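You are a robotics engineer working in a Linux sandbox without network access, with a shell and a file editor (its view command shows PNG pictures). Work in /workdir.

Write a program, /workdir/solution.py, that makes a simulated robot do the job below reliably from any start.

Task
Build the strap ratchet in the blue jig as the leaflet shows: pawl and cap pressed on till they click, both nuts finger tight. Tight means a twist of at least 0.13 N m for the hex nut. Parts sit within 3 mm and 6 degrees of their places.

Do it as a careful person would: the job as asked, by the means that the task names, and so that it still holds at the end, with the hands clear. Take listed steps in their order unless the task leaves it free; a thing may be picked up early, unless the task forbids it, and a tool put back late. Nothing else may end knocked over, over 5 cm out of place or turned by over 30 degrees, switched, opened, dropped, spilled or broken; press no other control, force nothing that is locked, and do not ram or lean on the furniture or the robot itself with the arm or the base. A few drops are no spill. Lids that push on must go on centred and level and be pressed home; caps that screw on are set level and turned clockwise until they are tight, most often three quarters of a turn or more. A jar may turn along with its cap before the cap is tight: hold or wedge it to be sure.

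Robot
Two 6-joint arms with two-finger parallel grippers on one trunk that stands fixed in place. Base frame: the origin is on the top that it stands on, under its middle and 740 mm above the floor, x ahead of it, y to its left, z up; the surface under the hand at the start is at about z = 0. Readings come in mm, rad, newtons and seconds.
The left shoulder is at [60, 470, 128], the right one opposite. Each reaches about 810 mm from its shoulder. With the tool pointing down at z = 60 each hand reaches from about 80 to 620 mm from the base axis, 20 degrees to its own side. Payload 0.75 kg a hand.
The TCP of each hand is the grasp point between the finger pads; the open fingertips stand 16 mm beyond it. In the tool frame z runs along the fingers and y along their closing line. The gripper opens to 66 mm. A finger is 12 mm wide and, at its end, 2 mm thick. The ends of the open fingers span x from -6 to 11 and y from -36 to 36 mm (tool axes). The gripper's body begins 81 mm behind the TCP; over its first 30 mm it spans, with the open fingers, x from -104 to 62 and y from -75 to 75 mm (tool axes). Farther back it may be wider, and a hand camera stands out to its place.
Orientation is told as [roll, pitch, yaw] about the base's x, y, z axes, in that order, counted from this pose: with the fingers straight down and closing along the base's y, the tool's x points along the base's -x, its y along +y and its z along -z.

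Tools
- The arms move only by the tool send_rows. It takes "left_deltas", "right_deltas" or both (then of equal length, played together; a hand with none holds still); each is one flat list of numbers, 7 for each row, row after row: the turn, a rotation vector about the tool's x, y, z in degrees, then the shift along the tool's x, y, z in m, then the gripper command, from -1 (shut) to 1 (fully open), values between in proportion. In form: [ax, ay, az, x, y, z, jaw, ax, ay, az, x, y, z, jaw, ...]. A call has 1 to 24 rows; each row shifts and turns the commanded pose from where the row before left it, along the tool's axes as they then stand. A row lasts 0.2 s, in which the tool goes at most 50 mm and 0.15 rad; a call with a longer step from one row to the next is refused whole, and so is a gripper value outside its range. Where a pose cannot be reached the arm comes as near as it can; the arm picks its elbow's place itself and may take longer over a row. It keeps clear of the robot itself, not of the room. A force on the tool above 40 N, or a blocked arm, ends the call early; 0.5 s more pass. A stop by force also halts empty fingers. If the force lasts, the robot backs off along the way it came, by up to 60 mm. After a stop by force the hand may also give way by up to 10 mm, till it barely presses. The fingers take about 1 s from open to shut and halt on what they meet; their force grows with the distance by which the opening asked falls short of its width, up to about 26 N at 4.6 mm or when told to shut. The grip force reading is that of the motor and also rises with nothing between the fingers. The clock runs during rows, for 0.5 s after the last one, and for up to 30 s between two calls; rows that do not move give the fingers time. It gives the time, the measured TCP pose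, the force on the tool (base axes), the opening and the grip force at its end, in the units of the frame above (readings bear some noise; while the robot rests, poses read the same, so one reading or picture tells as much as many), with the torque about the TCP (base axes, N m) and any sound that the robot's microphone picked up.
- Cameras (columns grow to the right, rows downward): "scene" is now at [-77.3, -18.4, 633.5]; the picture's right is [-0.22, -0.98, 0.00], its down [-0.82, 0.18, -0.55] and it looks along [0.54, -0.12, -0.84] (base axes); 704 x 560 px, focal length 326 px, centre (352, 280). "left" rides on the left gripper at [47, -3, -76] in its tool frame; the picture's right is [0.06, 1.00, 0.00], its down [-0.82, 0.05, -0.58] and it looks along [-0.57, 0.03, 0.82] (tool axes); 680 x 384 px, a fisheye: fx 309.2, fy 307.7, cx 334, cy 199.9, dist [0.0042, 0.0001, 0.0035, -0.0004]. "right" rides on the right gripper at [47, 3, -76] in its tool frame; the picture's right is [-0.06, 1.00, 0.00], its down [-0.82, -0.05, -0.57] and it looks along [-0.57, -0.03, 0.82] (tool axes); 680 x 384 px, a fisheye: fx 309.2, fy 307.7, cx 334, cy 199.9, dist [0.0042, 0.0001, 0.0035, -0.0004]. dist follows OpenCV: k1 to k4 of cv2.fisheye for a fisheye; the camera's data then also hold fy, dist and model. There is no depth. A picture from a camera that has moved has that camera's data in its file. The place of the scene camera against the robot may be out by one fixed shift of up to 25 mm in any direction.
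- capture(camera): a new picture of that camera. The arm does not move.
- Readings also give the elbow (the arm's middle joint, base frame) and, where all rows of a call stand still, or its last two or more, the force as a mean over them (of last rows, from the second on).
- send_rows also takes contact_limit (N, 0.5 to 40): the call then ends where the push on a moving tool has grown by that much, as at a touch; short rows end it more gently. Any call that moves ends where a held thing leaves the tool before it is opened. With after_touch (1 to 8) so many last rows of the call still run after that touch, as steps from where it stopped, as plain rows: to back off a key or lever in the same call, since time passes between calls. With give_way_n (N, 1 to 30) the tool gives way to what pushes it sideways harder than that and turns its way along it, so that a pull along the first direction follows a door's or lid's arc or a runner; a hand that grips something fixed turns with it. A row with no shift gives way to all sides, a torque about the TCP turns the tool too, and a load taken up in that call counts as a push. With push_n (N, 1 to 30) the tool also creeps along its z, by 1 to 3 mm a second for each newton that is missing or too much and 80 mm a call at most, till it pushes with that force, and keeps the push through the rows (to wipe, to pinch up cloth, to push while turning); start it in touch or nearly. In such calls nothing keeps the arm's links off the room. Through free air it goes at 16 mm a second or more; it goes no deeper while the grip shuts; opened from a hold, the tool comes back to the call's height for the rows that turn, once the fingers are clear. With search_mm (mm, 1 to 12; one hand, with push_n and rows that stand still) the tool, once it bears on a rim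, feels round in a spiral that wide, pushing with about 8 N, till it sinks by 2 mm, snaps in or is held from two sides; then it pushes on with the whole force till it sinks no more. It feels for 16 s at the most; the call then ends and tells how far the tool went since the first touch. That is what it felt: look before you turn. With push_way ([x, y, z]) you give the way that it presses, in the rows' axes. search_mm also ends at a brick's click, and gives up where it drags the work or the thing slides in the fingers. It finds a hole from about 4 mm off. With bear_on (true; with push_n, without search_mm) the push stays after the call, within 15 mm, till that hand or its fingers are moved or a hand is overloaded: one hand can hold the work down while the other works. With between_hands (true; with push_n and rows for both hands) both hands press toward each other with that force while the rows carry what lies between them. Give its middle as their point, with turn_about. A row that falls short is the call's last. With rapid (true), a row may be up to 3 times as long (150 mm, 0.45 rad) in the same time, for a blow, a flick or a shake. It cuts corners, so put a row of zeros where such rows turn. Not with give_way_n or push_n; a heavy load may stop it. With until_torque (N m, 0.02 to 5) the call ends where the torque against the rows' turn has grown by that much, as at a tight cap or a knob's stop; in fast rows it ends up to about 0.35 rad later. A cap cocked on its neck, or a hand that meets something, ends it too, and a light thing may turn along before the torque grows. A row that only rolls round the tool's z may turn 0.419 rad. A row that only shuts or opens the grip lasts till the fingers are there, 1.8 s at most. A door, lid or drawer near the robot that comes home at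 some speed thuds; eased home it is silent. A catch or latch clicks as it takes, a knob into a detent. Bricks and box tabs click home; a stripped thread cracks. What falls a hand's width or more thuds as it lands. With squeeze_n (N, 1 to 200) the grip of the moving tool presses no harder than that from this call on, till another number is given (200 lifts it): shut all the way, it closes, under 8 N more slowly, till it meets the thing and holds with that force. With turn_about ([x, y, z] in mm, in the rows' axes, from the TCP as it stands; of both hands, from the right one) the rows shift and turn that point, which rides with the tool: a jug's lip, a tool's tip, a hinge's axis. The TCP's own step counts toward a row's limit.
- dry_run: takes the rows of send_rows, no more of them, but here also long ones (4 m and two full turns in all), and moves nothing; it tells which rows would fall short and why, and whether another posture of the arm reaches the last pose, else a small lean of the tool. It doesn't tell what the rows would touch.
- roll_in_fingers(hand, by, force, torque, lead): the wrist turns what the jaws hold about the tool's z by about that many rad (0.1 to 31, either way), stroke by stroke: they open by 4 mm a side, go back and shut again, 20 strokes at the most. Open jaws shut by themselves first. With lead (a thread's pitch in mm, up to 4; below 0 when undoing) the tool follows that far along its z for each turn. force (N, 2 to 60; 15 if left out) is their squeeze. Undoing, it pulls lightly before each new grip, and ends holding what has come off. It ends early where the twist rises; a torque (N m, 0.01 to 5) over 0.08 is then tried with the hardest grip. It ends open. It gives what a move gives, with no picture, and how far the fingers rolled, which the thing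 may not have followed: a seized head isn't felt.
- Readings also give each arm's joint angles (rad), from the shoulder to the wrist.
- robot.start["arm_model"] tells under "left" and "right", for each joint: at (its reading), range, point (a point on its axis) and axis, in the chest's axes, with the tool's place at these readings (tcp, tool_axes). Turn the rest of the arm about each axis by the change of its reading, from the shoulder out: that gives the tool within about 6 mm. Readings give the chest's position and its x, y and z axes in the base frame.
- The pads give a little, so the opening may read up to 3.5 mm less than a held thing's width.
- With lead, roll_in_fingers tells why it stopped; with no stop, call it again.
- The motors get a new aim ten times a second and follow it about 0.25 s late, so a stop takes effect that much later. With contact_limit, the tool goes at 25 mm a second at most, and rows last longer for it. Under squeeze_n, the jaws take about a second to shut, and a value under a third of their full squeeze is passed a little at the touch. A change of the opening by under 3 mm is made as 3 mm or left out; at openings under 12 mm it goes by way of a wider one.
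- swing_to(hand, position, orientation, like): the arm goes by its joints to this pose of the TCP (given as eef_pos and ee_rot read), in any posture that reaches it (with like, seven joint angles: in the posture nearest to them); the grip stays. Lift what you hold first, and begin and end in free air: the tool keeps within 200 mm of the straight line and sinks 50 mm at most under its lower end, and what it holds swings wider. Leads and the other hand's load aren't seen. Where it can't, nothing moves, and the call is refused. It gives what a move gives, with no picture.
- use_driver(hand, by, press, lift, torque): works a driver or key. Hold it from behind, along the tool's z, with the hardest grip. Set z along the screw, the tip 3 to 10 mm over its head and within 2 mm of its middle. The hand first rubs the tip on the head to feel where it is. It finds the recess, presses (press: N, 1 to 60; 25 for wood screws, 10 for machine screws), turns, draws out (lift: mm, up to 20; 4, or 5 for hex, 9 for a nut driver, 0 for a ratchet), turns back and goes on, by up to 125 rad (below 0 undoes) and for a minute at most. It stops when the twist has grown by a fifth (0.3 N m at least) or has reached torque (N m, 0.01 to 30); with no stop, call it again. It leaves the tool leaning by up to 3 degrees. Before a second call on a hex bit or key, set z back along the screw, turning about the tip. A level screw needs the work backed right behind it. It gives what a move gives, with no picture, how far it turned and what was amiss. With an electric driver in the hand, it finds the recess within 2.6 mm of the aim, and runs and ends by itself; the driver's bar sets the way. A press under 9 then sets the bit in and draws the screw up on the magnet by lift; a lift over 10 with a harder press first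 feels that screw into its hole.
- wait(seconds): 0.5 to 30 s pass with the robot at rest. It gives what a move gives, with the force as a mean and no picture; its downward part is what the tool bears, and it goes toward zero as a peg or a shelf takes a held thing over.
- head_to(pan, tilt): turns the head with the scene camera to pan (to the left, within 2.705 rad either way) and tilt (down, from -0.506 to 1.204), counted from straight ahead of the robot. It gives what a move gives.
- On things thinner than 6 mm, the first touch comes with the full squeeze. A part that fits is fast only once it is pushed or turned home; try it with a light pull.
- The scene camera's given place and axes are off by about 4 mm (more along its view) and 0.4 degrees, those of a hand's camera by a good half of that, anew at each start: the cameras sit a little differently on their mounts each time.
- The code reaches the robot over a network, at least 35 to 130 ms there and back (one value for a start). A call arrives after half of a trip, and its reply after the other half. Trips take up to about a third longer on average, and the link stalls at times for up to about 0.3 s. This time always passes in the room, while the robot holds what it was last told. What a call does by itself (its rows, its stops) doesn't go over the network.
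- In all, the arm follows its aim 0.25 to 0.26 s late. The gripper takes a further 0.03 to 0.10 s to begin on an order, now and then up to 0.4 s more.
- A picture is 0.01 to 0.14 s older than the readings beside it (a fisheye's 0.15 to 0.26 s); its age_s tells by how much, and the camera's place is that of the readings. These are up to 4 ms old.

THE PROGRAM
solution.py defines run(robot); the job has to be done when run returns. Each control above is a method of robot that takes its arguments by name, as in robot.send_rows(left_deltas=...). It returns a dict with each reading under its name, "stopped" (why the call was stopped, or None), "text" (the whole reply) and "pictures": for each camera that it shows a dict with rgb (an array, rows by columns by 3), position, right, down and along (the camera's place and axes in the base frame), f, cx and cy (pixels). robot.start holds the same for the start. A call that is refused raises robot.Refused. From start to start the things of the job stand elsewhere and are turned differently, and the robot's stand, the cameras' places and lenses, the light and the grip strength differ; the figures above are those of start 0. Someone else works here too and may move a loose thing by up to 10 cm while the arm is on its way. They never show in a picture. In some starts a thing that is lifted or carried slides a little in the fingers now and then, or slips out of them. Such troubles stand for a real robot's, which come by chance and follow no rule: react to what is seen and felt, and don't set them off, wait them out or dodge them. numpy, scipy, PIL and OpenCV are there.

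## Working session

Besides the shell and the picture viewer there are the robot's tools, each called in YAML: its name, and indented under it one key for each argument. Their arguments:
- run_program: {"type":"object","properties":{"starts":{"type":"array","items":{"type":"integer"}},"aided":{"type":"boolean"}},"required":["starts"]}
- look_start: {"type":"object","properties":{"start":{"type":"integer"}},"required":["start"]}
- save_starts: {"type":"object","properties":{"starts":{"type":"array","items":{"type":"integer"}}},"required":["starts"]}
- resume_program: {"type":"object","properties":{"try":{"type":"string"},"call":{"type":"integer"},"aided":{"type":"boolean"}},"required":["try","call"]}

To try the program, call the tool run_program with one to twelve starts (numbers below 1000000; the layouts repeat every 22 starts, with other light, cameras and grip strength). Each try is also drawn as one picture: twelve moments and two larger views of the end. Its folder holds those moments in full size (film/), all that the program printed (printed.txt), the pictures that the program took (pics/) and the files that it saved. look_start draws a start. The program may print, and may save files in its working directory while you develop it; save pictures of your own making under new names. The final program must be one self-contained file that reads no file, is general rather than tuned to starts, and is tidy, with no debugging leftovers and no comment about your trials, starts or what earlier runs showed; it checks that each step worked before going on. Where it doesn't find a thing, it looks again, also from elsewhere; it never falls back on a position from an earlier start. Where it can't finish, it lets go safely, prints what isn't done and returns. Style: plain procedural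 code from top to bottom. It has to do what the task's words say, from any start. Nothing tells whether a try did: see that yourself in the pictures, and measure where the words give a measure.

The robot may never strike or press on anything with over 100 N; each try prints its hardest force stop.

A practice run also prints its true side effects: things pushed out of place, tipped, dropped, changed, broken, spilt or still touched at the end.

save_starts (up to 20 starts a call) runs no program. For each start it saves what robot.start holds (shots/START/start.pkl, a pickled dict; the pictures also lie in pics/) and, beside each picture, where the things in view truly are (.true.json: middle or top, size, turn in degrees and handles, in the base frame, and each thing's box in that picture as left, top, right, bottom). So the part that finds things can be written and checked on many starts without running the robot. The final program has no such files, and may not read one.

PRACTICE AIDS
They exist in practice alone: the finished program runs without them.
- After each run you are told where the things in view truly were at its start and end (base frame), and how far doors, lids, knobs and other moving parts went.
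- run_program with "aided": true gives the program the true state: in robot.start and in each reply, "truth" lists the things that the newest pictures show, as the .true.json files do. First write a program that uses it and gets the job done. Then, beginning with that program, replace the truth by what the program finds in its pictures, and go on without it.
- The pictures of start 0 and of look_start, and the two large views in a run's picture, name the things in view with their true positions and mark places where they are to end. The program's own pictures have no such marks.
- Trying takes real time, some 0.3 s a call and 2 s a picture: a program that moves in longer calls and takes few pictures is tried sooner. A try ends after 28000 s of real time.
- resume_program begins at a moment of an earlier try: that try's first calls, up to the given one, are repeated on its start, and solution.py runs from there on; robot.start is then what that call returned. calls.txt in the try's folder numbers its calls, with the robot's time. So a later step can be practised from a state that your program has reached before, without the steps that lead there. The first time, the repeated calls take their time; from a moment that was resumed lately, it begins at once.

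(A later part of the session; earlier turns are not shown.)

```bash
cd /workdir && cat src/a_geom.py src/b_parts.py src/c_arm.py
```

```text
import time
from itertools import product
from types import SimpleNamespace

import cv2
import numpy as np
from scipy.optimize import least_squares
from scipy.spatial import ConvexHull
from scipy.spatial.transform import Rotation

# Lengths are in mm and angles in rad. A pose is a 4 x 4 matrix.

X, Y, Z = np.eye(3)


# ---------------------------------------------------------------- poses

def pose(position=(0, 0, 0), turn=(0, 0, 0)):
    """The pose with this position and this rotation (vector or matrix)."""
    T = np.eye(4)
    turn = np.asarray(turn, float)
    T[:3, :3] = turn if turn.ndim == 2 else cv2.Rodrigues(turn)[0]
    T[:3, 3] = position
    return T


def inv(T):
    return pose(-T[:3, :3].T @ T[:3, 3], T[:3, :3].T)


def apply(T, points):
    return np.asarray(points, float) @ T[:3, :3].T + T[:3, 3]


def turn_of(T):
    return Rotation.from_matrix(T[:3, :3]).as_rotvec()


def six(T):
    """Shift and rotation vector of a pose."""
    return np.r_[T[:3, 3], turn_of(T)]


def yaw_of(T):
    return np.arctan2(T[1, 0] - T[0, 1], T[0, 0] + T[1, 1])


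def wrap(angle, period=2 * np.pi):
    return (angle + period / 2) % period - period / 2


def size(v):
    return np.linalg.norm(v, axis=-1)


def unit(v):
    return v / (size(v)[..., None] + 1e-12)


def moved(T, shift):
    return pose(shift) @ T


def flat(x, y, z, yaw):
    """A level pose."""
    return pose((x, y, z), yaw * Z)


def levelled(T):
    return flat(*T[:3, 3], yaw_of(T))


def tilt_of(T):
    return np.arccos(np.clip(T[2, 2], -1, 1))


def spread(shift, turn):
    """A covariance from the standard deviations of a shift and of a turn."""
    return np.diag(np.r_[shift * np.ones(3), turn * np.ones(3)] ** 2)


def restate(covariance, T):
    """A covariance in the axes of a frame that stands at T, told in the axes in which T is given."""
    R = T[:3, :3]
    carry = np.block([[R, np.cross(T[:3, 3], R.T).T], [np.zeros((3, 3)), R]])
    return carry @ covariance @ carry.T


# ---------------------------------------------------------------- shapes

def circle(r, x=0.0, y=0.0, n=32):
    a = np.arange(n) * 2 * np.pi / n
    return np.c_[x + r * np.cos(a), y + r * np.sin(a)]


def box(x0, x1, y0, y1):
    return np.array([[x0, y0], [x1, y0], [x1, y1], [x0, y1]], float)


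def link(r0, r1, length):
    """The outline round two circles on the x axis."""
    a = np.arccos((r0 - r1) / length)
    big, small = np.linspace(a, 2 * np.pi - a, 21), np.linspace(-a, a, 17)
    return np.r_[np.c_[r0 * np.cos(big), r0 * np.sin(big)],
                 np.c_[length + r1 * np.cos(small), r1 * np.sin(small)]]


def segment(r, gap, side):
    """What is left of a disc on one side of a slot along x."""
    a = np.arcsin(gap / 2 / r)
    a = np.linspace(a, np.pi - a, 13)
    return side * np.c_[r * np.cos(a), r * np.sin(a)]


def level(outline, z):
    return np.c_[outline, np.full(len(outline), float(z))]


def hull(points, shrink=0.2):
    """The bounding planes of the convex hull, drawn in a little."""
    planes = np.unique(ConvexHull(points).equations.round(4), axis=0)
    planes[:, -1] += shrink
    return planes


def line(a, b, faces=(0, 0, 0, 0, 0, 0)):
    """Samples of an edge: point, step along it and, where it shows only as an outline, its two faces' normals."""
    n = max(1, int(size(b - a) / 2 + 0.37))
    points = a + (np.arange(n)[:, None] + 0.5) / n * (b - a)
    return np.c_[points, np.tile(np.r_[(b - a) / n, faces], (n, 1))]


def loop(points):
    return np.vstack([line(a, b) for a, b in zip(points, np.roll(points, -1, 0))])


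def prism(outline, z0, z1, holes=(), top=None, ends=(0, 1), paint="steel"):
    """An upright solid. top: its upper outline, where that differs; ends: which of its rims show as edges."""
    rims = level(outline, z0), level(outline if top is None else top, z1)
    edges = [loop(rims[i]) for i in ends]
    normals = unit(np.cross(np.roll(rims[0], -1, 0) - rims[0], rims[1] - rims[0]))
    for a, b, m, n in zip(*rims, normals, np.roll(normals, 1, 0)):
        edges.append(line(a, b, np.r_[m, n] * (m @ n > 0.85)))
    edges += [loop(level(hole, (z0, z1)[i])) for hole in holes for i in ends]
    corners = np.vstack(rims)
    holes = [np.insert(hull(hole, -0.2), 2, 0, axis=1) for hole in holes]
    return dict(corners=corners, planes=hull(corners), holes=holes, edges=np.vstack(edges), paint=paint)


def block(corners):
    """A convex solid that only hides what lies behind it."""
    corners = np.array(corners, float)
    return dict(corners=corners, planes=hull(corners), holes=[], edges=np.zeros((0, 12)), paint="black")


def rod(r, z0, z1, x=0.0, y=0.0, chamfer=0.0, paint="steel"):
    """The solids of a round pin with a chamfered tip."""
    if not chamfer:
        return [prism(circle(r, x, y), z0, z1, paint=paint)]
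    return [prism(circle(r, x, y), z0, z1 - chamfer, paint=paint),
            prism(circle(r, x, y), z1 - chamfer, z1, top=circle(r - chamfer, x, y), ends=(1,), paint=paint)]


def shape(solids, marks=()):
    """A part: its solids, and its edges together with those of flat marks on it."""
    return dict(solids=solids, edges=np.vstack([s["edges"] for s in solids] + [loop(m) for m in marks]),
                corners=np.vstack([s["corners"] for s in solids]))


def joined(things):
    """One shape from several things, pairs of shape and pose."""
    solids, edges = [], []
    for part, T in things:
        solids += [dict(solid, corners=apply(T, solid["corners"]), planes=solid["planes"] @ inv(T),
                        holes=[hole @ inv(T) for hole in solid["holes"]]) for solid in part["solids"]]
        ways = part["edges"][:, 3:].reshape(-1, 3, 3) @ T[:3, :3].T
        edges.append(np.c_[apply(T, part["edges"][:, :3]), ways.reshape(-1, 9)])
    return dict(solids=solids, edges=np.vstack(edges), corners=np.vstack([solid["corners"] for solid in solids]))


def hidden(points, eye, things):
    """Which of the points the things, pairs of shape and pose, hide from the eye."""
    result = np.zeros(len(points), bool)
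    for part, T in things:
        start = apply(inv(T), eye)
        rays = apply(inv(T), points) - start
        ways = unit(rays)
        for solid in part["solids"]:
            middle = (solid["corners"].min(0) + solid["corners"].max(0)) / 2
            near = size(np.cross(ways, middle - start)) < size(solid["corners"] - middle).max()
            near = np.flatnonzero(near & ~result)
            if not len(near):
                continue
            planes = solid["planes"]
            rate = rays[near] @ planes[:, :3].T + 1e-12
            t = -(planes[:, :3] @ start + planes[:, 3]) / rate
            enter = np.where(rate < 0, t, 0).max(1).clip(0)
            leave = np.where(rate > 0, t, 1).min(1).clip(None, 1)
            hit = enter < leave
            for hole in solid["holes"]:
                a, b = (((start + k[:, None] * rays[near]) @ hole[:, :3].T + hole[:, 3]).max(1) < 0
                        for k in (enter, leave))
                hit &= ~(a & b)
            result[near[hit]] = True
    return result


# ---------------------------------------------------------------- pictures

def camera_pose(picture):
    axes = np.array([picture["right"], picture["down"], picture["along"]], float).T
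    return pose(picture["position"], Rotation.from_matrix(axes).as_matrix())


def pixels(picture, points):
    """Where points, given in the camera's axes, lie in the picture."""
    if picture.get("model") == "fisheye":
        r = np.hypot(points[..., 0], points[..., 1]) + 1e-9
        a, k = np.arctan2(r, points[..., 2]), picture["dist"]
        scale = a * (1 + a * a * (k[0] + a * a * (k[1] + a * a * (k[2] + a * a * k[3])))) / r
    else:
        scale = 1 / np.maximum(points[..., 2], 1e-3)
    focal = [picture["f"], picture.get("fy", picture["f"])]
    return points[..., :2] * scale[..., None] * focal + [picture["cx"], picture["cy"]]


def sample(image, uv):
    """The image's values at these places; nothing outside it."""
    places = uv.reshape(-1, 2).astype(np.float32)
    count = len(places)
    places = np.r_[places, np.zeros((-count % 1024 or 1024, 2), np.float32)].reshape(-1, 1024, 2)
    values = cv2.remap(image, places, None, cv2.INTER_LINEAR)
    return values.reshape(-1, *image.shape[2:])[:count].reshape(uv.shape[:-1] + image.shape[2:])


def in_picture(picture, uv, margin=4):
    height, width = picture["rgb"].shape[:2]
    inside = (uv > margin).all(-1) & (uv[..., 0] < width - 1 - margin) & (uv[..., 1] < height - 1 - margin)
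    if picture.get("model") == "fisheye":
        inside &= size(uv - [picture["cx"], picture["cy"]]) < 322
    return inside


def prepare(picture):
    """Adds the picture's brightness and colour as three planes, scaled by its overall brightness."""
    rgb = cv2.GaussianBlur(picture["rgb"].astype(np.float32), (0, 0), 0.5)
    red, green, blue = np.moveaxis(rgb / (np.median(rgb) + 10), -1, 0)
    tones = np.dstack([(red + green + blue) / 3, 1.2 * (red - green), 1.2 * (green - blue)])
    return dict(picture, tones=tones.astype(np.float32))


def visible_edges(picture, part, T, others):
    """Points and tangents, in the part's axes, of the edges that show when it stands at T before the camera."""
    edges = part["edges"]
    sight = apply(inv(T), np.zeros(3)) - edges[:, :3]
    edges = edges[(sight * edges[:, 6:9]).sum(1) * (sight * edges[:, 9:12]).sum(1) <= 0]
    points = apply(T, edges[:, :3])
    keep = in_picture(picture, pixels(picture, points)) & (points[:, 2] > 10)
    keep &= size(np.cross(unit(points), unit(edges[:, 3:6]) @ T[:3, :3].T)) > 0.25
    edges, points = edges[keep], points[keep]
    edges = edges[~hidden(points, np.zeros(3), [(part, T)] + list(others))]
    return edges[:, :3], edges[:, 3:6]


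def project_edges(picture, T, points, tangents):
    """The edge samples' places in the picture, their normals there and their weights by length."""
    uv = pixels(picture, apply(T, points))
    along = pixels(picture, apply(T, points + 0.1 * tangents)) - uv
    return uv, unit(along)[:, ::-1] * [1, -1], np.minimum(size(along) * 10 / 3.5, 1.2)


def edge_steps(picture, uv, normals, reach, keep=3):
    """Offsets along each normal, in pixels, and strengths of the strongest changes in the picture."""
    offsets = np.arange(-reach - 1, reach + 1.01, 0.5)
    across = uv[:, None] + offsets[:, None] * normals[:, None]
    along = (normals[:, ::-1] * [1, -1])[:, None]
    profile = sum(sample(picture["tones"], across + k * along) for k in (-1.5, -0.5, 0.5, 1.5)) / 4
    change = size(profile[:, 3:] - profile[:, :-3])
    before, here, after = change[:, :-2], change[:, 1:-1], change[:, 2:]
    light = (profile[:, 4:-1, 0] + profile[:, 1:-4, 0]) / 2 + 0.3
    peaks = np.where((here > before) & (here >= after), here / light, 0)
    places = offsets[1:-4] + 0.75 + 0.25 * (after - before) / np.maximum(2 * here - before - after, 1e-6)
    best = np.argsort(-peaks, 1)[:, :keep]
    return np.take_along_axis(places, best, 1), np.take_along_axis(peaks, best, 1)


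def edge_weight(strength):
    return np.clip((strength - 0.03) / 0.12, 0, 1) * np.clip(strength / 0.4, 0.3, 1) ** 0.5


def edge_rates(picture, T, points, normals):
    """How far each sample moves along its normal for a small shift and turn of the part in its own axes."""
    base = pixels(picture, apply(T, points))
    rates = np.stack([((pixels(picture, apply(T, points + 0.1 * axis)) - base) * normals).sum(1) / 0.1
                      for axis in (X, Y, Z)], 1)
    return np.c_[rates, np.cross(points, rates)]


def refine(picture, part, T, others, expected, doubt, reaches=(5, 3, 2)):
    """Fits the part's edges to the picture, from T. expected, doubt: the pose known beforehand and its
    covariance in the part's axes. Returns the pose, its covariance and the share of edges that were found."""
    firm = np.linalg.inv(doubt)
    total, found = firm, 0.0
    for reach in reaches:
        points, tangents = visible_edges(picture, part, T, others)
        if len(points) < 8:
            return T, doubt, 0.0
        uv, normals, lengths = project_edges(picture, T, points, tangents)
        places, strengths = edge_steps(picture, uv, normals, reach)
        rates, weights = edge_rates(picture, T, points, normals), edge_weight(strengths)
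        off, step = six(inv(expected) @ T), np.zeros(6)
        for width in np.geomspace(0.6 * reach, max(0.2 * reach, 0.5), 6):
            miss = places - (rates @ step)[:, None]
            odds = weights * np.exp(-0.5 * (miss / width) ** 2)
            odds *= odds / (odds.sum(1, keepdims=True) + 0.05) * lengths[:, None] / width ** 2 * 0.4
            total = firm + rates.T @ (odds.sum(1)[:, None] * rates)
            step += np.linalg.solve(total, rates.T @ (odds * miss).sum(1) - firm @ (off + step))
        T = T @ pose(step[:3], step[3:])
        found = ((np.abs(miss) < 1.0) & (strengths > 0.06)).any(1) @ lengths / lengths.sum()
    return T, np.linalg.inv(total), found


# ---------------------------------------------------------------- the parts
# A part's origin is under its bore. The jig's origin is on the table under its socket, with x toward the handle end.

def jig_shape():
    solids = [prism(box(-135, 149.5, -39.7, 39.7), 0, 9.5, paint="blue"),
              prism(circle(21), 9.5, 14.3, ends=(0,), paint="blue"),
              prism(circle(21), 14.3, 23.5, holes=[circle(15.35)], ends=(1,), paint="blue"),
              prism(box(-115.8, -84.9, -24.8, 24.8), 9.5, 32.2, paint="blue"),
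              prism(box(99.5, 129.9, -24.8, 24.8), 9.5, 24, paint="blue")]
    for side in (1, -1):
        solids += rod(2.8, 32.2, 39.4, -100, side * 19.2, 2) + rod(2.8, 24, 31.2, 115, side * 19.2, 2)
        solids += [prism(circle(4.8, x, side * 31), 9.5, 11.7, ends=(1,)) for x in (-125, 140)]
    return shape(solids, [level(circle(15.35), 14.3), level(box(-77.2, -26.9, -38.1, -25.8), 10.5),
                          level(box(34.8, 84.9, -38.1, -25.8), 10.5)])


def spool_shape():
    solids = [prism(circle(15.05), 0, 9.8)]
    for side in (1, -1):
        half = segment(11.1, 5, side)
        solids += [prism(half, 9.8, 94.7, ends=(0,)), prism(half, 94.7, 98, top=segment(9.55, 8.3, side), ends=(1,))]
    return shape(solids)


def wheel_shape():
    a = np.arange(14)[:, None] * np.pi / 7 + [0, 0.022, 0.23]
    teeth = np.c_[np.cos(a.ravel()), np.sin(a.ravel())] * np.tile([24.95, 21.1, 23.45], 14)[:, None]
    return shape([prism(teeth, 0, 4, holes=[segment(11.4, 3.3, side) for side in (1, -1)])])


def stud(x, top):
    """A stud with its threaded, chamfered end."""
    return [prism(circle(5.9, x), 4, top - 17.5), prism(circle(5.8, x), top - 17.5, top - 1.6, ends=()),
            prism(circle(5.8, x), top - 1.6, top, top=circle(4.95, x), ends=(1,))]


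JIG = jig_shape()
HANDLE_OUTLINE, FRAME_OUTLINE = link(20.1, 15.1, 115), link(21.05, 15.05, 100)
SHAPES = {
    "spool": spool_shape(),
    "lower handle arm": shape([prism(HANDLE_OUTLINE, 0, 4, holes=[circle(11.45)]),
                               prism(box(26.1, 61.3, -9, 9), 4, 7.4)] + stud(115, 93)),
    "wheel": wheel_shape(),
    "lower frame plate": shape([prism(FRAME_OUTLINE, 0, 4, holes=[circle(11.45)], paint="brass"),
                                prism(box(22, 25.8, -16.9, 16.9), 4, 57.8, paint="brass")] + stud(100, 76)),
    "grip": shape([prism(circle(13.9), 0, 70, holes=[circle(6.2)], paint="orange")]),
    "sleeve": shape([prism(circle(9.45), 0, 54, holes=[circle(6.3)], paint="brass")]),
    "upper frame plate": shape([prism(FRAME_OUTLINE, 0, 4, holes=[circle(11.45), circle(6.45, 100)], paint="brass")]
                               + rod(3, 4, 14, 55, -4, 1.3)),
    "upper handle arm": shape([prism(HANDLE_OUTLINE, 0, 4, holes=[circle(11.45), circle(6.45, 115)])]),
    "cap": shape([prism(circle(15.35), 0, 11.1, paint="black"),
                  prism(circle(15.35), 11.1, 13, top=circle(6), ends=(), paint="black")]),
    "pawl": shape([prism(circle(8.9), 0, 12.9, holes=[circle(3.1)], paint="red"),
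                   prism(np.array([[0.7, -7.3], [30, -13.9], [28.2, -7.5], [5.2, 5.7]]), 0, 3.8, paint="red")]),
    "nut": shape([prism(circle(11, n=6), 0, 12, holes=[circle(6)])]),
}


# ---------------------------------------------------------------- the gripper, in the tool's axes

def finger_shape(side):
    blade = [(9.6, -0.5, 16.5), (-1.8, -0.5, 16.5), (9.6, 2.5, 16.5), (-1.8, 2.5, 16.5),
             (21, 3, -45), (21, 29, -45), (-19.5, 3, -45), (-19.5, 29, -45)]
    root = [(x, y, z) for x, z in ((-19.5, -45), (21, -36), (28, -44), (28, -55), (15, -81), (-35, -81))
            for y in (4, 30)]
    return shape([block(np.array(corners) * [1, side, 1]) for corners in (blade, root)])


def fingertips_shape(opening):
    outline = np.array([(13.15, 9.75, -5), (9.08, 0, 15.8), (-1.27, 0, 15.8), (-8.5, 1.5, -10)]) + opening / 2 * Y
    edges = [line(a, b) for tip in (outline, outline * [1, -1, 1]) for a, b in zip(tip, tip[1:])]
    return dict(solids=[], edges=np.vstack(edges), corners=outline)


FINGERS = {side: finger_shape(side) for side in (1, -1)}
BODY = shape([block(list(product(x, y, z))) for x, y, z in (((-45, 62), (-75, 75), (-81, -120)),
                                                            ((-104, -45), (-35, 35), (-90, -140)),
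                                                            ((34, 60), (-16, 16), (-66, -81)),
                                                            ((-40, 40), (-40, 40), (-120, -240)))])


def fingers(T, opening):
    """The two fingers, as pairs of shape and pose, of a tool at T."""
    return [(FINGERS[side], T @ pose(side * opening / 2 * Y)) for side in (1, -1)]


def skin(part, step):
    """Points all over a shape, about `step` apart."""
    points = []
    for solid in part["solids"]:
        for a, b, c in solid["corners"][ConvexHull(solid["corners"]).simplices]:
            k = np.linspace(0, 1, int(2 * max(size(a - b), size(a - c)) / step) + 2)
            points += [a + u * (b - a) + v * (c - a) for u in k for v in k if u + v < 1.001]
    points = np.array(points)
    return points[np.unique((points / step * 1.4).round(), axis=0, return_index=True)[1]]


FINGER_SKIN, BODY_SKIN = skin(FINGERS[1], 6), skin(BODY, 16)
LEAFLET = shape([block([(x, y, z) for x in (-210, 210) for y, z in ((-97, 0), (37, 265), (97, 0))])])


def gripper_points(opening):
    finger = FINGER_SKIN + opening / 2 * Y
    return np.vstack([finger, finger * [1, -1, 1], BODY_SKIN])


def clearance(points, things, enough=30.0):
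    """How far the points stay from the things, pairs of shape and pose, up to `enough`."""
    for part, T in things:
        local = apply(inv(T), points)
        local = local[((local > part["corners"].min(0) - enough) & (local < part["corners"].max(0) + enough)).all(1)]
        for solid in part["solids"] if len(local) else ():
            near = ((local > solid["corners"].min(0) - enough) & (local < solid["corners"].max(0) + enough)).all(1)
            if near.any():
                enough = min(enough, (local[near] @ solid["planes"][:, :3].T + solid["planes"][:, 3]).max(1).min())
    return enough


# ---------------------------------------------------------------- the arms
# The joints' zero points are off by some degrees. `told` poses are as the robot reads and takes them; all other poses
# are corrected by the offsets that calibrate() finds.

UPPER_ARM, FOREARM, HAND = 305.94, 299.9, 199.7
DOWN = np.diag([-1.0, 1, -1])
OPEN = 66.0
TRAIL_ON, TRAIL_BACK = np.array([[2, 5, 4, 2, 2, 2], [-2, -35, -12, -2, -4, -2]]) / 1000
STIFFNESS = np.array([43, 265, 227, 10.4, 37, 10.4]) * 1000

robot = None
arms = {}
cell = SimpleNamespace()


class Trouble(Exception):
    """A step did not go as it should."""


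def forward(arm, q):
    """The tool's pose at these joint angles."""
    return (pose(arm.shoulder, q[0] * Z) @ pose(turn=q[1] * Y) @ pose(UPPER_ARM * Z, q[2] * Y)
            @ pose(FOREARM * Z, q[3] * Z) @ pose(turn=q[4] * Y) @ pose(HAND * Z, q[5] * Z))


def joints(arm, T):
    """The joint angles, elbow up, for a pose of the tool."""
    wrist = T[:3, 3] - HAND * T[:3, 2] - arm.shoulder
    far, waist, slope = size(wrist), np.arctan2(wrist[1], wrist[0]), np.arctan2(size(wrist[:2]), wrist[2])
    upper = slope - np.arccos(min((UPPER_ARM ** 2 + far ** 2 - FOREARM ** 2) / (2 * UPPER_ARM * far), 1))
    fore = slope + np.arccos(min((FOREARM ** 2 + far ** 2 - UPPER_ARM ** 2) / (2 * FOREARM * far), 1))
    R = (pose(turn=waist * Z) @ pose(turn=fore * Y))[:3, :3].T @ T[:3, :3]
    return np.array([waist, upper, fore - upper, np.arctan2(R[1, 2], R[0, 2]), np.arccos(np.clip(R[2, 2], -1, 1)),
                     np.arctan2(R[2, 1], -R[2, 0])])


def reachable(arm, T):
    q = joints(arm, T)
    return q[1] < 1.36 and 0.3 < q[2] < 2.8 and abs(q[3]) < 1.5 and 0.3 < q[4] < 2.1 and abs(q[5]) < 2.9


def told_pose(reply, hand):
    return pose(reply[hand + "_eef_pos"], Rotation.from_euler("xyz", reply[hand + "_ee_rot"]).as_matrix() @ DOWN)


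def tool(arm):
    """Where the tool is."""
    return forward(arm, joints(arm, arm.told) + arm.offsets)


def goal(arm):
    """Where the tool is asked to be."""
    return forward(arm, joints(arm, arm.aim) + arm.offsets)


def set_up(start):
    for hand in ("left", "right"):
        told = told_pose(start, hand)
        shoulder = start["chest position"] + np.array(start["arm_model"][hand]["point"][1], float)
        mount = inv(told) @ camera_pose(start["pictures"][hand])
        arms[hand] = SimpleNamespace(hand=hand, side=np.sign(shoulder[1]), shoulder=shoulder, told=told, aim=told,
                                     offsets=np.zeros(6), told_mount=mount, mount=mount, jaw=OPEN,
                                     opening=start[hand + "_width"], held=None, grasp=None)


def take_in(reply, arm=None):
    """Notes the readings of a reply. Returns whether the arm's move was cut short."""
    for each in arms.values():
        each.told, each.opening = told_pose(reply, each.hand), reply[each.hand + "_width"]
        each.force = np.array(reply[each.hand + "_force"], float)
    cell.reply = reply
    short = bool(reply["stopped"]) or any("out of reach" in key for key in reply)
    if short and arm:
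        arm.aim = arm.told
    return short


def rows_for(arm, start, aims):
    rows = []
    for a, b in zip([start] + aims, aims):
        step = six(inv(a) @ b)
        rows += [*np.degrees(step[3:]), *step[:3] / 1000, 2 * arm.jaw / OPEN - 1]
    return {arm.hand + "_deltas": [float(value) for value in rows]}


def send(arm, path, rest=2, **options):
    """Leads the tool through these poses, one to a row, and lets it come to rest. Returns whether it got there."""
    aims = [forward(arm, joints(arm, T) - arm.offsets) for T in path + path[-1:] * rest]
    while aims:
        reply = robot.send_rows(**rows_for(arm, arm.aim, aims[:24]), **options)
        arm.aim, aims = aims[:24][-1], aims[24:]
        if take_in(reply, arm):
            return False
    return True


def straight(a, b, step=30.0):
    """Poses along the straight line from a to b."""
    turn = turn_of(inv(a) @ b)
    n = int(max(size(b[:3, 3] - a[:3, 3]) / step, size(turn) / 0.12)) + 1
    return [moved(a @ pose(turn=turn * k / n), (b[:3, 3] - a[:3, 3]) * k / n) for k in range(1, n + 1)]


def thinned(path, step):
    """The poses, one to a row, that follow a path."""
    steps = [six(inv(p) @ q) for p, q in zip(path, path[1:])]
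    effort = np.cumsum([0] + [max(size(s[:3]) / step, size(s[3:]) / 0.12) + 1e-6 for s in steps])
    poses = []
    for k in np.interp(np.linspace(0, effort[-1], int(effort[-1]) + 2)[1:], effort, np.arange(len(path))):
        i = min(int(k), len(steps) - 1)
        poses.append(path[i] @ pose(steps[i][:3] * (k - i), steps[i][3:] * (k - i)))
    return poses


def move(arm, T, step=30.0, **options):
    return send(arm, straight(goal(arm), T, step), **options)


def shift(arm, by, step=30.0, **options):
    return move(arm, moved(goal(arm), by), step, **options)


def follow(arm, path, rest=2):
    """Leads the tool along the path from where it is. Each joint is asked to run ahead by as much as it trails."""
    qs, aims = np.array([joints(arm, T) for T in [tool(arm)] + path]), [goal(arm)]
    turns = np.diff(qs, axis=0)
    for q, turn in zip(qs, np.vstack([turns[:1], turns])):
        back = TRAIL_BACK * [1, size((forward(arm, q)[:3, 3] - arm.shoulder)[:2]) / 500, 1, 1, 1, 1]
        aims += straight(aims[-1], forward(arm, q + np.where(turn > 0, TRAIL_ON, back)), 46)
    if not send(arm, aims[1:], rest):
        raise Trouble(f"the {arm.hand} arm was stopped on its way")


def glide(arm, *poses, step=14.0):
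    """Goes through these poses in straight lines."""
    follow(arm, [T for a, b in zip((tool(arm),) + poses, poses) for T in straight(a, b, step)])


def set_jaw(arm, opening, **options):
    arm.jaw = float(np.clip(opening, 0, OPEN))
    send(arm, [goal(arm)], **options)


def raised(arm, T, height):
    """The pose above T at this height, drawn in toward the shoulder as far as the arm needs."""
    T = moved(T, max(height - T[2, 3], 0) * Z)
    inward = unit((arm.shoulder - T[:3, 3]) * [1, 1, 0])
    while joints(arm, T)[2] < 0.25:
        T = moved(T, 2 * inward)
    return T


def rise(arm, by):
    now = tool(arm)
    follow(arm, thinned([raised(arm, now, now[2, 3] + z) for z in np.linspace(0, by, 12)], 12))


def route(arm, a, b, height):
    """The poses up from a, across at this height by an even turn of the joints, and down to b."""
    up, down = ([raised(arm, T, z) for z in np.linspace(T[2, 3], max(height, T[2, 3]), 12)] for T in (a, b))
    ends, across = [np.r_[joints(arm, T), T[2, 3]] for T in (up[-1], down[-1])], []
    for *q, z in np.linspace(*ends, 40):
        T = forward(arm, q)
        across.append(raised(arm, moved(T, (z - T[2, 3]) * Z), 0))
    return thinned([a] + up, 25) + thinned(across, 36) + thinned(down[::-1] + [b], 16)


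def travel(arm, T, height=170.0):
    """Goes up, across with the hand and what it holds above this height, and down to T."""
    if arm.held:
        height = max(height, 135 + max(U[2, 3] - apply(U @ arm.grasp, arm.held.shape["corners"])[:, 2].min()
                                       for U in (tool(arm), T)))
    follow(arm, route(arm, tool(arm), T, height))


def park(arm):
    turn = Rotation.from_euler("z", arm.side * 0.45).as_matrix() @ DOWN
    travel(arm, pose(arm.shoulder * [1, 1, 0] + (230, arm.side * 110, 260), turn))


def steer(arm, T, point, gain=0.7):
    """One move of the tool's `point` toward where it lies at T. Shoulder and elbow have much play, so they are not
    turned back for a small error: the wrist makes up for them."""
    now = tool(arm)
    q, used = joints(arm, now), [0, 1, 4, 5]
    to = apply(now, point) + (apply(T, point) - apply(now, point)) * [gain, gain, 1]

    def miss(turns):
        U = forward(arm, q + turns)
        return np.r_[to - apply(U, point), turn_of(T @ inv(U))[2] - (1 - gain) * turn_of(T @ inv(now))[2]]

    need = (joints(arm, T) - q) * gain
    need[2] *= not -0.03 < need[2] < 0
    for _ in range(2):
        rates = np.array([miss(need) - miss(need + 1e-4 * e) for e in np.eye(6)[used]]).T * 1e4
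        need[used] += np.linalg.solve(rates, miss(need))
    need[1] *= not -0.03 < need[1] < 0
    return move(arm, forward(arm, joints(arm, goal(arm)) + need), 8)


def lag(arm):
    """How far the tool stays above where it is asked to be: a measure of how hard it bears on something."""
    return tool(arm)[2, 3] - goal(arm)[2, 3]
```

```bash
cd /workdir && cat src/d_look.py src/f_plan.py src/g_hand.py src/z_dev.py
```

```text
# ---------------------------------------------------------------- measuring

def look(arm):
    """A new picture of the hand's camera, with the camera's pose and the fingers that hide a part of it."""
    time.sleep(0.15)
    picture = prepare(robot.capture(camera=arm.hand)["pictures"][arm.hand])
    return dict(picture, eye=tool(arm) @ arm.mount, cover=fingers(inv(arm.mount), arm.opening))


def before_camera(picture, things):
    return picture["cover"] + [(part, inv(picture["eye"]) @ T) for part, T in things]


def measure(picture, part, T, doubt, others=(), reaches=(5, 3, 2), start=None):
    """Fits a part that is expected at T. Returns its pose, the covariance and the share of its edges found."""
    view = inv(picture["eye"])
    fit, covariance, found = refine(picture, part, view @ (T if start is None else start),
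                                    before_camera(picture, others), view @ T, doubt, reaches)
    return picture["eye"] @ fit, covariance, found


def gradients(picture):
    """The products of the picture's slopes, from which the contrast across any direction follows."""
    if "slopes" not in picture:
        soft = cv2.GaussianBlur(picture["tones"], (0, 0), 1.2)
        gx, gy = (cv2.Sobel(soft, cv2.CV_32F, *order) / 8 for order in ((1, 0), (0, 1)))
        picture["slopes"] = np.dstack([(gx * gx).sum(2), 2 * (gx * gy).sum(2), (gy * gy).sum(2)])
    return picture["slopes"]


def search(picture, part, guesses, reach, others=()):
    """Slides each guess over the picture by up to `reach` pixels. Returns scores and poses, the best first."""
    steps = np.arange(-reach, reach + 1, 2.0)
    slides = np.array(list(product(steps, steps)))
    cover, results = before_camera(picture, others), []
    for guess in guesses:
        T = inv(picture["eye"]) @ guess
        points, tangents = visible_edges(picture, part, T, cover)
        if len(points) < 8:
            continue
        some = np.linspace(0, len(points) - 1, min(len(points), 130)).astype(int)
        uv, n, lengths = project_edges(picture, T, points[some], tangents[some])
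        slopes = sample(gradients(picture), uv + slides[:, None])
        contrast = np.sqrt(np.einsum("ijk,jk->ij", slopes, np.c_[n[:, 0] ** 2, n.prod(1), n[:, 1] ** 2]).clip(0))
        scores = contrast / (contrast + 0.03) @ lengths / lengths.sum()
        middle = apply(T, points.mean(0))
        ways = np.cross(unit(middle), [X, Y])
        rates = pixels(picture, middle + np.cross(ways, middle) * 1e-3) - pixels(picture, middle)
        turn = np.linalg.solve(rates.T * 1e3, slides[scores.argmax()]) @ ways
        results.append((scores.max(), picture["eye"] @ pose(turn=turn) @ T))
    return sorted(results, key=lambda result: -result[0])


def nearer(picture, T, middle, factor):
    """The pose with its point `middle` at another distance from the camera."""
    return moved(T, (apply(T, middle) - picture["eye"][:3, 3]) * (factor - 1))


# ---------------------------------------------------------------- calibration

def viewpoint(arm, point, yaw, distance, lean=0.0, aside=0.0, slant=0.3):
    """The tool pose from which the camera sees the point at this distance, `slant` rad off the tool's axis."""
    R = Rotation.from_euler("xyz", (aside, -lean, yaw)).as_matrix() @ DOWN
    return pose(point - R @ (arm.mount[:3, 3] + distance * np.array([-np.sin(slant), 0, np.cos(slant)])), R)


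def bearing(arm, point):
    return np.arctan2(*(point - arm.shoulder)[1::-1])


def find_mount(arm, pictures):
    """Finds the camera's place on the gripper from the open fingertips."""
    tips, told, results = fingertips_shape(arm.opening), inv(arm.told_mount), []
    for picture in pictures:
        picture = dict(picture, eye=np.eye(4), cover=[])
        guess = search(picture, tips, [moved(told, k * Z) for k in (-6, -3, 0, 3, 6)], 22)[0][1]
        guess = pose(guess[:3, 3], told[:3, :3])
        fit, _, found = measure(picture, tips, told, spread(3.5, 0.003), reaches=(6, 4, 2), start=guess)
        results.append((found, six(inv(told) @ fit)))
    fit = np.median([fit for found, fit in results if found >= np.median([r[0] for r in results])], 0)
    arm.tip_mount = arm.mount = inv(told @ pose(fit[:3], fit[3:]))


def fit_arms():
    """Fits the joints' offsets, the cameras' mounts and the jig's pose to all the sightings of the jig."""
    doubts = np.r_[25, 25, 3, 0.1, np.tile([0.015] * 3 + [0.04] * 3 + [0.5] * 3 + [0.003] * 3, 2)]

    def unpack(u):
        v = u * doubts
        cell.jig = flat(*(cell.jig_guess[:3, 3] + v[:3]), yaw_of(cell.jig_guess) + v[3])
        for arm, w in zip(arms.values(), v[4:].reshape(2, 12)):
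            arm.offsets, arm.mount = w[:6], getattr(arm, "tip_mount", arm.told_mount) @ pose(w[6:9], w[9:])

    def misses(u):
        unpack(u)
        return np.concatenate([u] + [
            weight @ six(inv(forward(arms[hand], q + arms[hand].offsets) @ arms[hand].mount @ seen) @ cell.jig)
            for hand, q, seen, weight in cell.sightings])

    unpack(least_squares(misses, np.zeros(len(doubts)), loss="soft_l1", f_scale=2, max_nfev=12).x)


def sight_jig(arm, picture, sure):
    """Adds the jig's pose in this picture to the sightings."""
    turns, factors = ((0,), (1,)) if sure else (np.arange(-3, 4) * 0.03, (0.93, 0.965, 1, 1.035, 1.07))
    guesses = [nearer(picture, cell.jig @ pose(turn=a * Z), 15 * Z, k) for a in turns for k in factors]
    fits = [measure(picture, JIG, T, spread(20, 0.15), reaches=(7, 5, 3, 2))
            for _, T in search(picture, JIG, guesses, 30 if sure else 64)[:3]]
    T, covariance, found = max(fits, key=lambda fit: fit[2], default=(None, None, 0))
    if found > 0.6:
        weight = np.linalg.cholesky(np.linalg.inv(covariance + spread(0.5, 0.003))).T
        cell.sightings.append((arm.hand, joints(arm, arm.told), inv(picture["eye"]) @ T, weight))
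        fit_arms()
    return found > 0.6


def calibrate(arm):
    """Looks at the jig from several sides to learn the arm's offsets."""
    pictures, seen = [], 0
    for yaw, lean, aside, distance in ((0, 0, 0, 290), (0.9, 0.2, 0, 240), (0.3, -0.15, 0.3, 220), (-0.9, 0.2, 0, 240),
                                       (-0.3, 0.5, -0.3, 220), (0, 0.1, 0, 200)):
        middle = apply(cell.jig, (7, 0, 15))
        heading = bearing(arm, middle) / 2
        for more in np.arange(0, 0.8, 0.1):
            T = viewpoint(arm, middle, heading + yaw, distance, lean, aside)
            T = pose(middle, more * np.cross(unit((middle - arm.shoulder) * [1, 1, 0]), Z)) @ moved(T, -middle)
            T = raised(arm, T, 150)
            if reachable(arm, T):
                break
        else:
            continue
        travel(arm, T, 170)
        pictures.append(look(arm))
        seen += sight_jig(arm, pictures[-1], seen > 1)
    find_mount(arm, pictures)
    fit_arms()
    if seen < 3:
        raise Trouble(f"the {arm.hand} camera does not find the jig")


# ---------------------------------------------------------------- choosing a grasp

ANY_TURN = np.arange(24) * np.pi / 12
HALF_TURNS = (0, np.pi)

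# Per part: the point between the pads, the height of the fingertips, the width there and the tool's turns on the part.
GRASPS = {
    "spool": ((0, 0, 36), 24, 22, [a for a in ANY_TURN if abs(np.sin(a)) < 0.8]),
    "lower handle arm": ((115, 0, 28), 16, 12, [a for a in ANY_TURN if abs(np.sin(a)) > 0.9]),
    "wheel": ((0, 0, 2), -3.5, 49, [a + np.pi / 14 for a in np.arange(14) * np.pi / 7]),
    "lower frame plate": ((24, 0, 46), 34, 34, HALF_TURNS),
    "grip": ((0, 0, 30), 18, 28, ANY_TURN),
    "sleeve": ((0, 0, 28), 16, 19, ANY_TURN),
    "upper frame plate": ((46, 0, 2), -4, 37, HALF_TURNS),
    "upper handle arm": ((52, 0, 2), -4, 36, HALF_TURNS),
    "cap": ((0, 0, 7), 2.5, 31, ANY_TURN),
    "pawl": ((0, 0, 7), 2.5, 18, [a + b - 0.35 for a in HALF_TURNS for b in (0, 0.3, -0.3, 0.6, -0.6)]),
    "nut": ((0, 0, 7), 2.5, 19, np.arange(6) * np.pi / 3),
}
PAD_X, TIP_Z = 3.8, 15.8


def grasp_pose(point, tips, turn, lean, pad=PAD_X):
    """The tool's pose that has the point between the pads and the lowest corner of the fingertips at this height."""
    G = pose(point, turn * Z) @ pose(turn=-lean * Y) @ pose(turn=DOWN)
    depth = TIP_Z - (point[2] - tips - 5.2 * abs(np.sin(lean))) / np.cos(lean)
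    return G @ pose((-pad, 0, -depth))


def strain(arm, T):
    """How ill a pose suits the arm."""
    q = joints(arm, T)
    if not reachable(arm, T):
        return np.inf
    return 3 * max(1.2 - q[2], 0) ** 2 + 0.5 * q[3] ** 2 + 0.03 * q[5] ** 2 + max(abs(q[5]) - 2.4, 0)


def obstacles(without=None):
    return cell.furniture + [(cell.assembly, cell.jig)] + [(p.shape, p.pose) for p in cell.loose if p is not without]


def room(T, opening, things, rise=60):
    """How far the gripper stays from the things on its way straight down to T."""
    points = apply(T, gripper_points(opening))
    return clearance(np.vstack([points + z * Z for z in np.linspace(0, rise, 4)]), things, 12)


def plan(part, places, rise, leans, hands):
    """The best way to take the part to one of the places from `rise` above: arm, grasp and place, or None."""
    point, tips, width, turns = GRASPS[part.name]
    tips, options = max(tips, 0.5 - part.pose[2, 3]), []
    for arm, turn, lean in product(hands, turns, leans):
        G = grasp_pose(point, tips, turn, lean, 0 if part.name == "nut" else PAD_X)
        cost = strain(arm, part.pose @ G) + strain(arm, moved(part.pose @ G, 35 * Z)) + 2.5 * abs(lean)
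        if cost < np.inf:
            options += [(cost + strain(arm, P @ G) + strain(arm, moved(P @ G, rise * Z)), arm, G, P) for P in places]
    things, best, rooms = obstacles(part), (np.inf, None), {}
    for cost, arm, G, P in sorted(options, key=lambda option: option[0]):
        if cost >= best[0]:
            break
        if id(G) not in rooms:
            rooms[id(G)] = room(part.pose @ G, min(width + 14, OPEN), things)
        gap = rooms[id(G)]
        if gap > 1:
            gap = min(gap, 3 + room(P @ G, min(width + 8, OPEN), things, rise))
        if gap > 1 and cost + 6 / gap - 0.5 < best[0]:
            best = (cost + 6 / gap - 0.5, (arm, G, P))
    return best[1]


# ---------------------------------------------------------------- taking and setting down

def held_pose(arm):
    return tool(arm) @ arm.grasp


def about(point, turn):
    """The motion that turns things round this point."""
    return pose(point, turn) @ pose(-point)


def see_part(picture, part, reach=30):
    """Measures a loose part anew. Returns the share of its edges found."""
    others = [(p.shape, p.pose) for p in cell.loose if p is not part]
    guesses = search(picture, part.shape, [part.pose @ pose(turn=a * Z) for a in (0, -0.06, 0.06)], reach, others)
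    fits = [measure(picture, part.shape, part.pose, spread([8, 8, 1.5], [0.005, 0.005, 0.3]), others, (7, 5, 3, 2),
                    levelled(T)) for _, T in guesses[:2]]
    T, _, found = max(fits, key=lambda fit: fit[2])
    say("seen", part.name, "found %.2f" % found, six(inv(part.pose) @ T) * DEG); keep("seen " + part.name, picture, T=T, name=part.name)  #D
    part.pose = levelled(T)
    return found


def see_held(arm, picture):
    """Measures how the part sits in the fingers. Returns the share of its edges found."""
    T, pads, others = held_pose(arm), inv(arm.grasp) @ pose((PAD_X, 0, 10)), [(cell.assembly, cell.jig)]
    doubt = restate(spread([1.5, 0.7, 1.5], [0.02, 0.05, 0.04]), pads)
    best = measure(picture, arm.held.shape, T, doubt, others, (8, 5, 3, 2))
    if best[2] < 0.75:
        wide = restate(spread([3, 1, 3], [0.08, 0.15, 0.1]), pads)
        guesses = [T @ pads @ pose((0, 0, z), (a, b, 0)) @ inv(pads)
                   for z in (0, -4) for a in (0, -0.08, 0.08) for b in (0, -0.08, 0.08, -0.16, 0.16)]
        fits = [measure(picture, arm.held.shape, T, wide, others, (8, 5, 3, 2), guess) for guess in guesses]
        best = max(fits + [best], key=lambda fit: fit[2] + 0.05 * (fit is best))
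    say("  held found %.2f" % best[2], six(inv(T @ pads) @ best[0] @ pads) * DEG, "sd", np.sqrt(np.diag(best[1])) * DEG, "w", arm.opening); keep("hand " + arm.held.name, picture, T=best[0], name=arm.held.name)  #D
    arm.grasp = inv(tool(arm)) @ best[0]
    return best[2]


def see_jig(arm, picture, key):
    """The jig's pose in this picture, made level about the point `key` in the jig's axes."""
    others = [(arm.held.shape, held_pose(arm))] if arm.held else []
    T, _, found = measure(picture, cell.assembly, cell.jig, restate(spread(1.5, 0.005), pose(key)), others, (6, 4, 2))
    J = moved(levelled(T), apply(T, key) - apply(levelled(T), key))
    say("  jig found %.2f" % found, six(inv(cell.jig) @ J) * DEG); keep("jig", picture, T=T, shape=cell.assembly)  #D
    return J


def take(arm, part, G):
    width, point = GRASPS[part.name][2], np.array([PAD_X, 0, 10])
    arm.jaw = OPEN
    travel(arm, raised(arm, moved(part.pose @ G, max(55, part.shape["corners"][:, 2].max() - G[2, 3] + 35) * Z), 0))
    see_part(look(arm), part)
    T = part.pose @ G
    arm.jaw = min(width + 14, OPEN)
    glide(arm, raised(arm, T, tool(arm)[2, 3] - 12), moved(T, 8 * Z))
    for _ in range(6):
        off = apply(tool(arm), point) - apply(T, point)
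        say("   ", err(arm, T, point), "lag %.1f" % lag(arm))  #D
        if off[2] < 1.3 and (size(off[:2]) < 1.2 or off[2] < -0.5) or lag(arm) > 10:
            break
        steer(arm, moved(T, np.clip(off[2] - 4, 0, 5) * Z), point)
    set_jaw(arm, 0)
    arm.grasp, arm.held = inv(tool(arm)) @ part.pose, part
    arm.grasp = moved(arm.grasp, -apply(arm.grasp, GRASPS[part.name][0])[1] * Y)
    cell.loose.remove(part)
    say("closed", arm.opening, cell.reply[arm.hand + "_gripper_force"], err(arm, T, point))  #D
    rise(arm, 35)
    see_held(arm, look(arm))


def above(arm, target):
    """How far the held part is above its target."""
    return held_pose(arm)[2, 3] - target[2, 3]


def lead(arm, target, up, gain=0.7):
    """One move of the held part toward the place `up` above its target."""
    steer(arm, moved(target, up * Z) @ inv(arm.grasp), arm.grasp[:3, 3], gain)
    status(arm, target, "   lead %.0f" % up)  #D


def sink(arm, target, to, step=3.0):
    """Lowers the held part till it is `to` above its target or bears on something. Returns whether it got there."""
    free = max(lag(arm), 2)
    while above(arm, target) > to:
        before = above(arm, target)
        depth = min(step, before - to + 2)
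        shift(arm, -depth * Z, 8)
        status(arm, target, "   down")  #D
        if before - above(arm, target) > max(0.6 * depth, depth - 4):
            free = max(lag(arm), 2)
        elif lag(arm) - free > (2 if above(arm, target) < 1.5 else 4.5):
            return False
    return True


def let_go(arm, extra=10):
    part, arm.held = arm.held, None
    part.pose = levelled(held_pose(arm))
    set_jaw(arm, arm.opening + extra)
    return part


def press(arm, force):
    """Bears straight down with about this force, shared among the joints by their levers and stiffness."""
    q = joints(arm, tool(arm))
    levers = np.array([forward(arm, q + 1e-4 * e)[2, 3] - forward(arm, q)[2, 3] for e in np.eye(6)]) * 1e4
    return move(arm, forward(arm, q + TRAIL_ON * [0, 1, 1, 0, 0, 0] - force * levers / STIFFNESS), 8)


# ================================================================ DEV ONLY
import pickle as _pk, os as _os, time as _time
np.set_printoptions(precision=2, suppress=True, linewidth=200)
DEG = np.array([1, 1, 1, 57.3, 57.3, 57.3])
LOG = []


class Logged:
    def __init__(s, r):
        s.r = r; s.start = r.start; s.Refused = r.Refused; s.n = 0; s.truth = r.start.get("truth"); s.clock = r.start["clock"]
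        LOG.append(("start", {}, r.start))

    def __getattr__(s, name):
        def call(**k):
            reply = getattr(s.r, name)(**k)
            s.n += 1
            LOG.append((name, k, reply))
            if reply.get("truth"): s.truth = reply["truth"]
            s.clock = reply.get("clock", s.clock)
            if name != "dry_run" and (reply.get("stopped") or any("reach" in key for key in reply)):
                print("   !!", s.n, name, reply.get("stopped"), [(key, reply[key]) for key in reply if "reach" in key])
            for key in reply:
                if "sound" in key or "hear" in key: print("   SOUND", s.n, key, reply[key])
            return reply
        return call


def say(*a):
    print("[%d %.0fs]" % (robot.n, robot.clock), *a)


def checkpoint(name):
    _pk.dump(dict(arms=arms, cell=cell, n=robot.n), open("ck_%s.pkl" % name, "wb"))
    say("checkpoint", name)


def restore(path):
    d = _pk.load(open(path, "rb")); arms.update(d["arms"]); cell.__dict__.update(d["cell"].__dict__); robot.n = d["n"]


def keep(tag, picture, **k):
    LOG.append(("keep", tag, dict({a: b for a, b in picture.items() if a not in ("tones", "slopes", "cover", "paints")}, n=robot.n,
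                                  arms=_pk.loads(_pk.dumps(arms)), **k)))


def run(real):
    global robot
    import sys
    robot = Logged(real); out = sys.stdout; sys.stdout = open("log.txt", "w", buffering=1); t0 = _time.time()
    try:
        trial()
    except Exception:
        import traceback; print(traceback.format_exc())
    say("end", "wall %.0f cpu %.0f" % (_time.time() - t0, _time.process_time()))
    sys.stdout = out; print(open("log.txt").read()[-150:])
    _pk.dump(LOG, open("log.pkl", "wb"))
```

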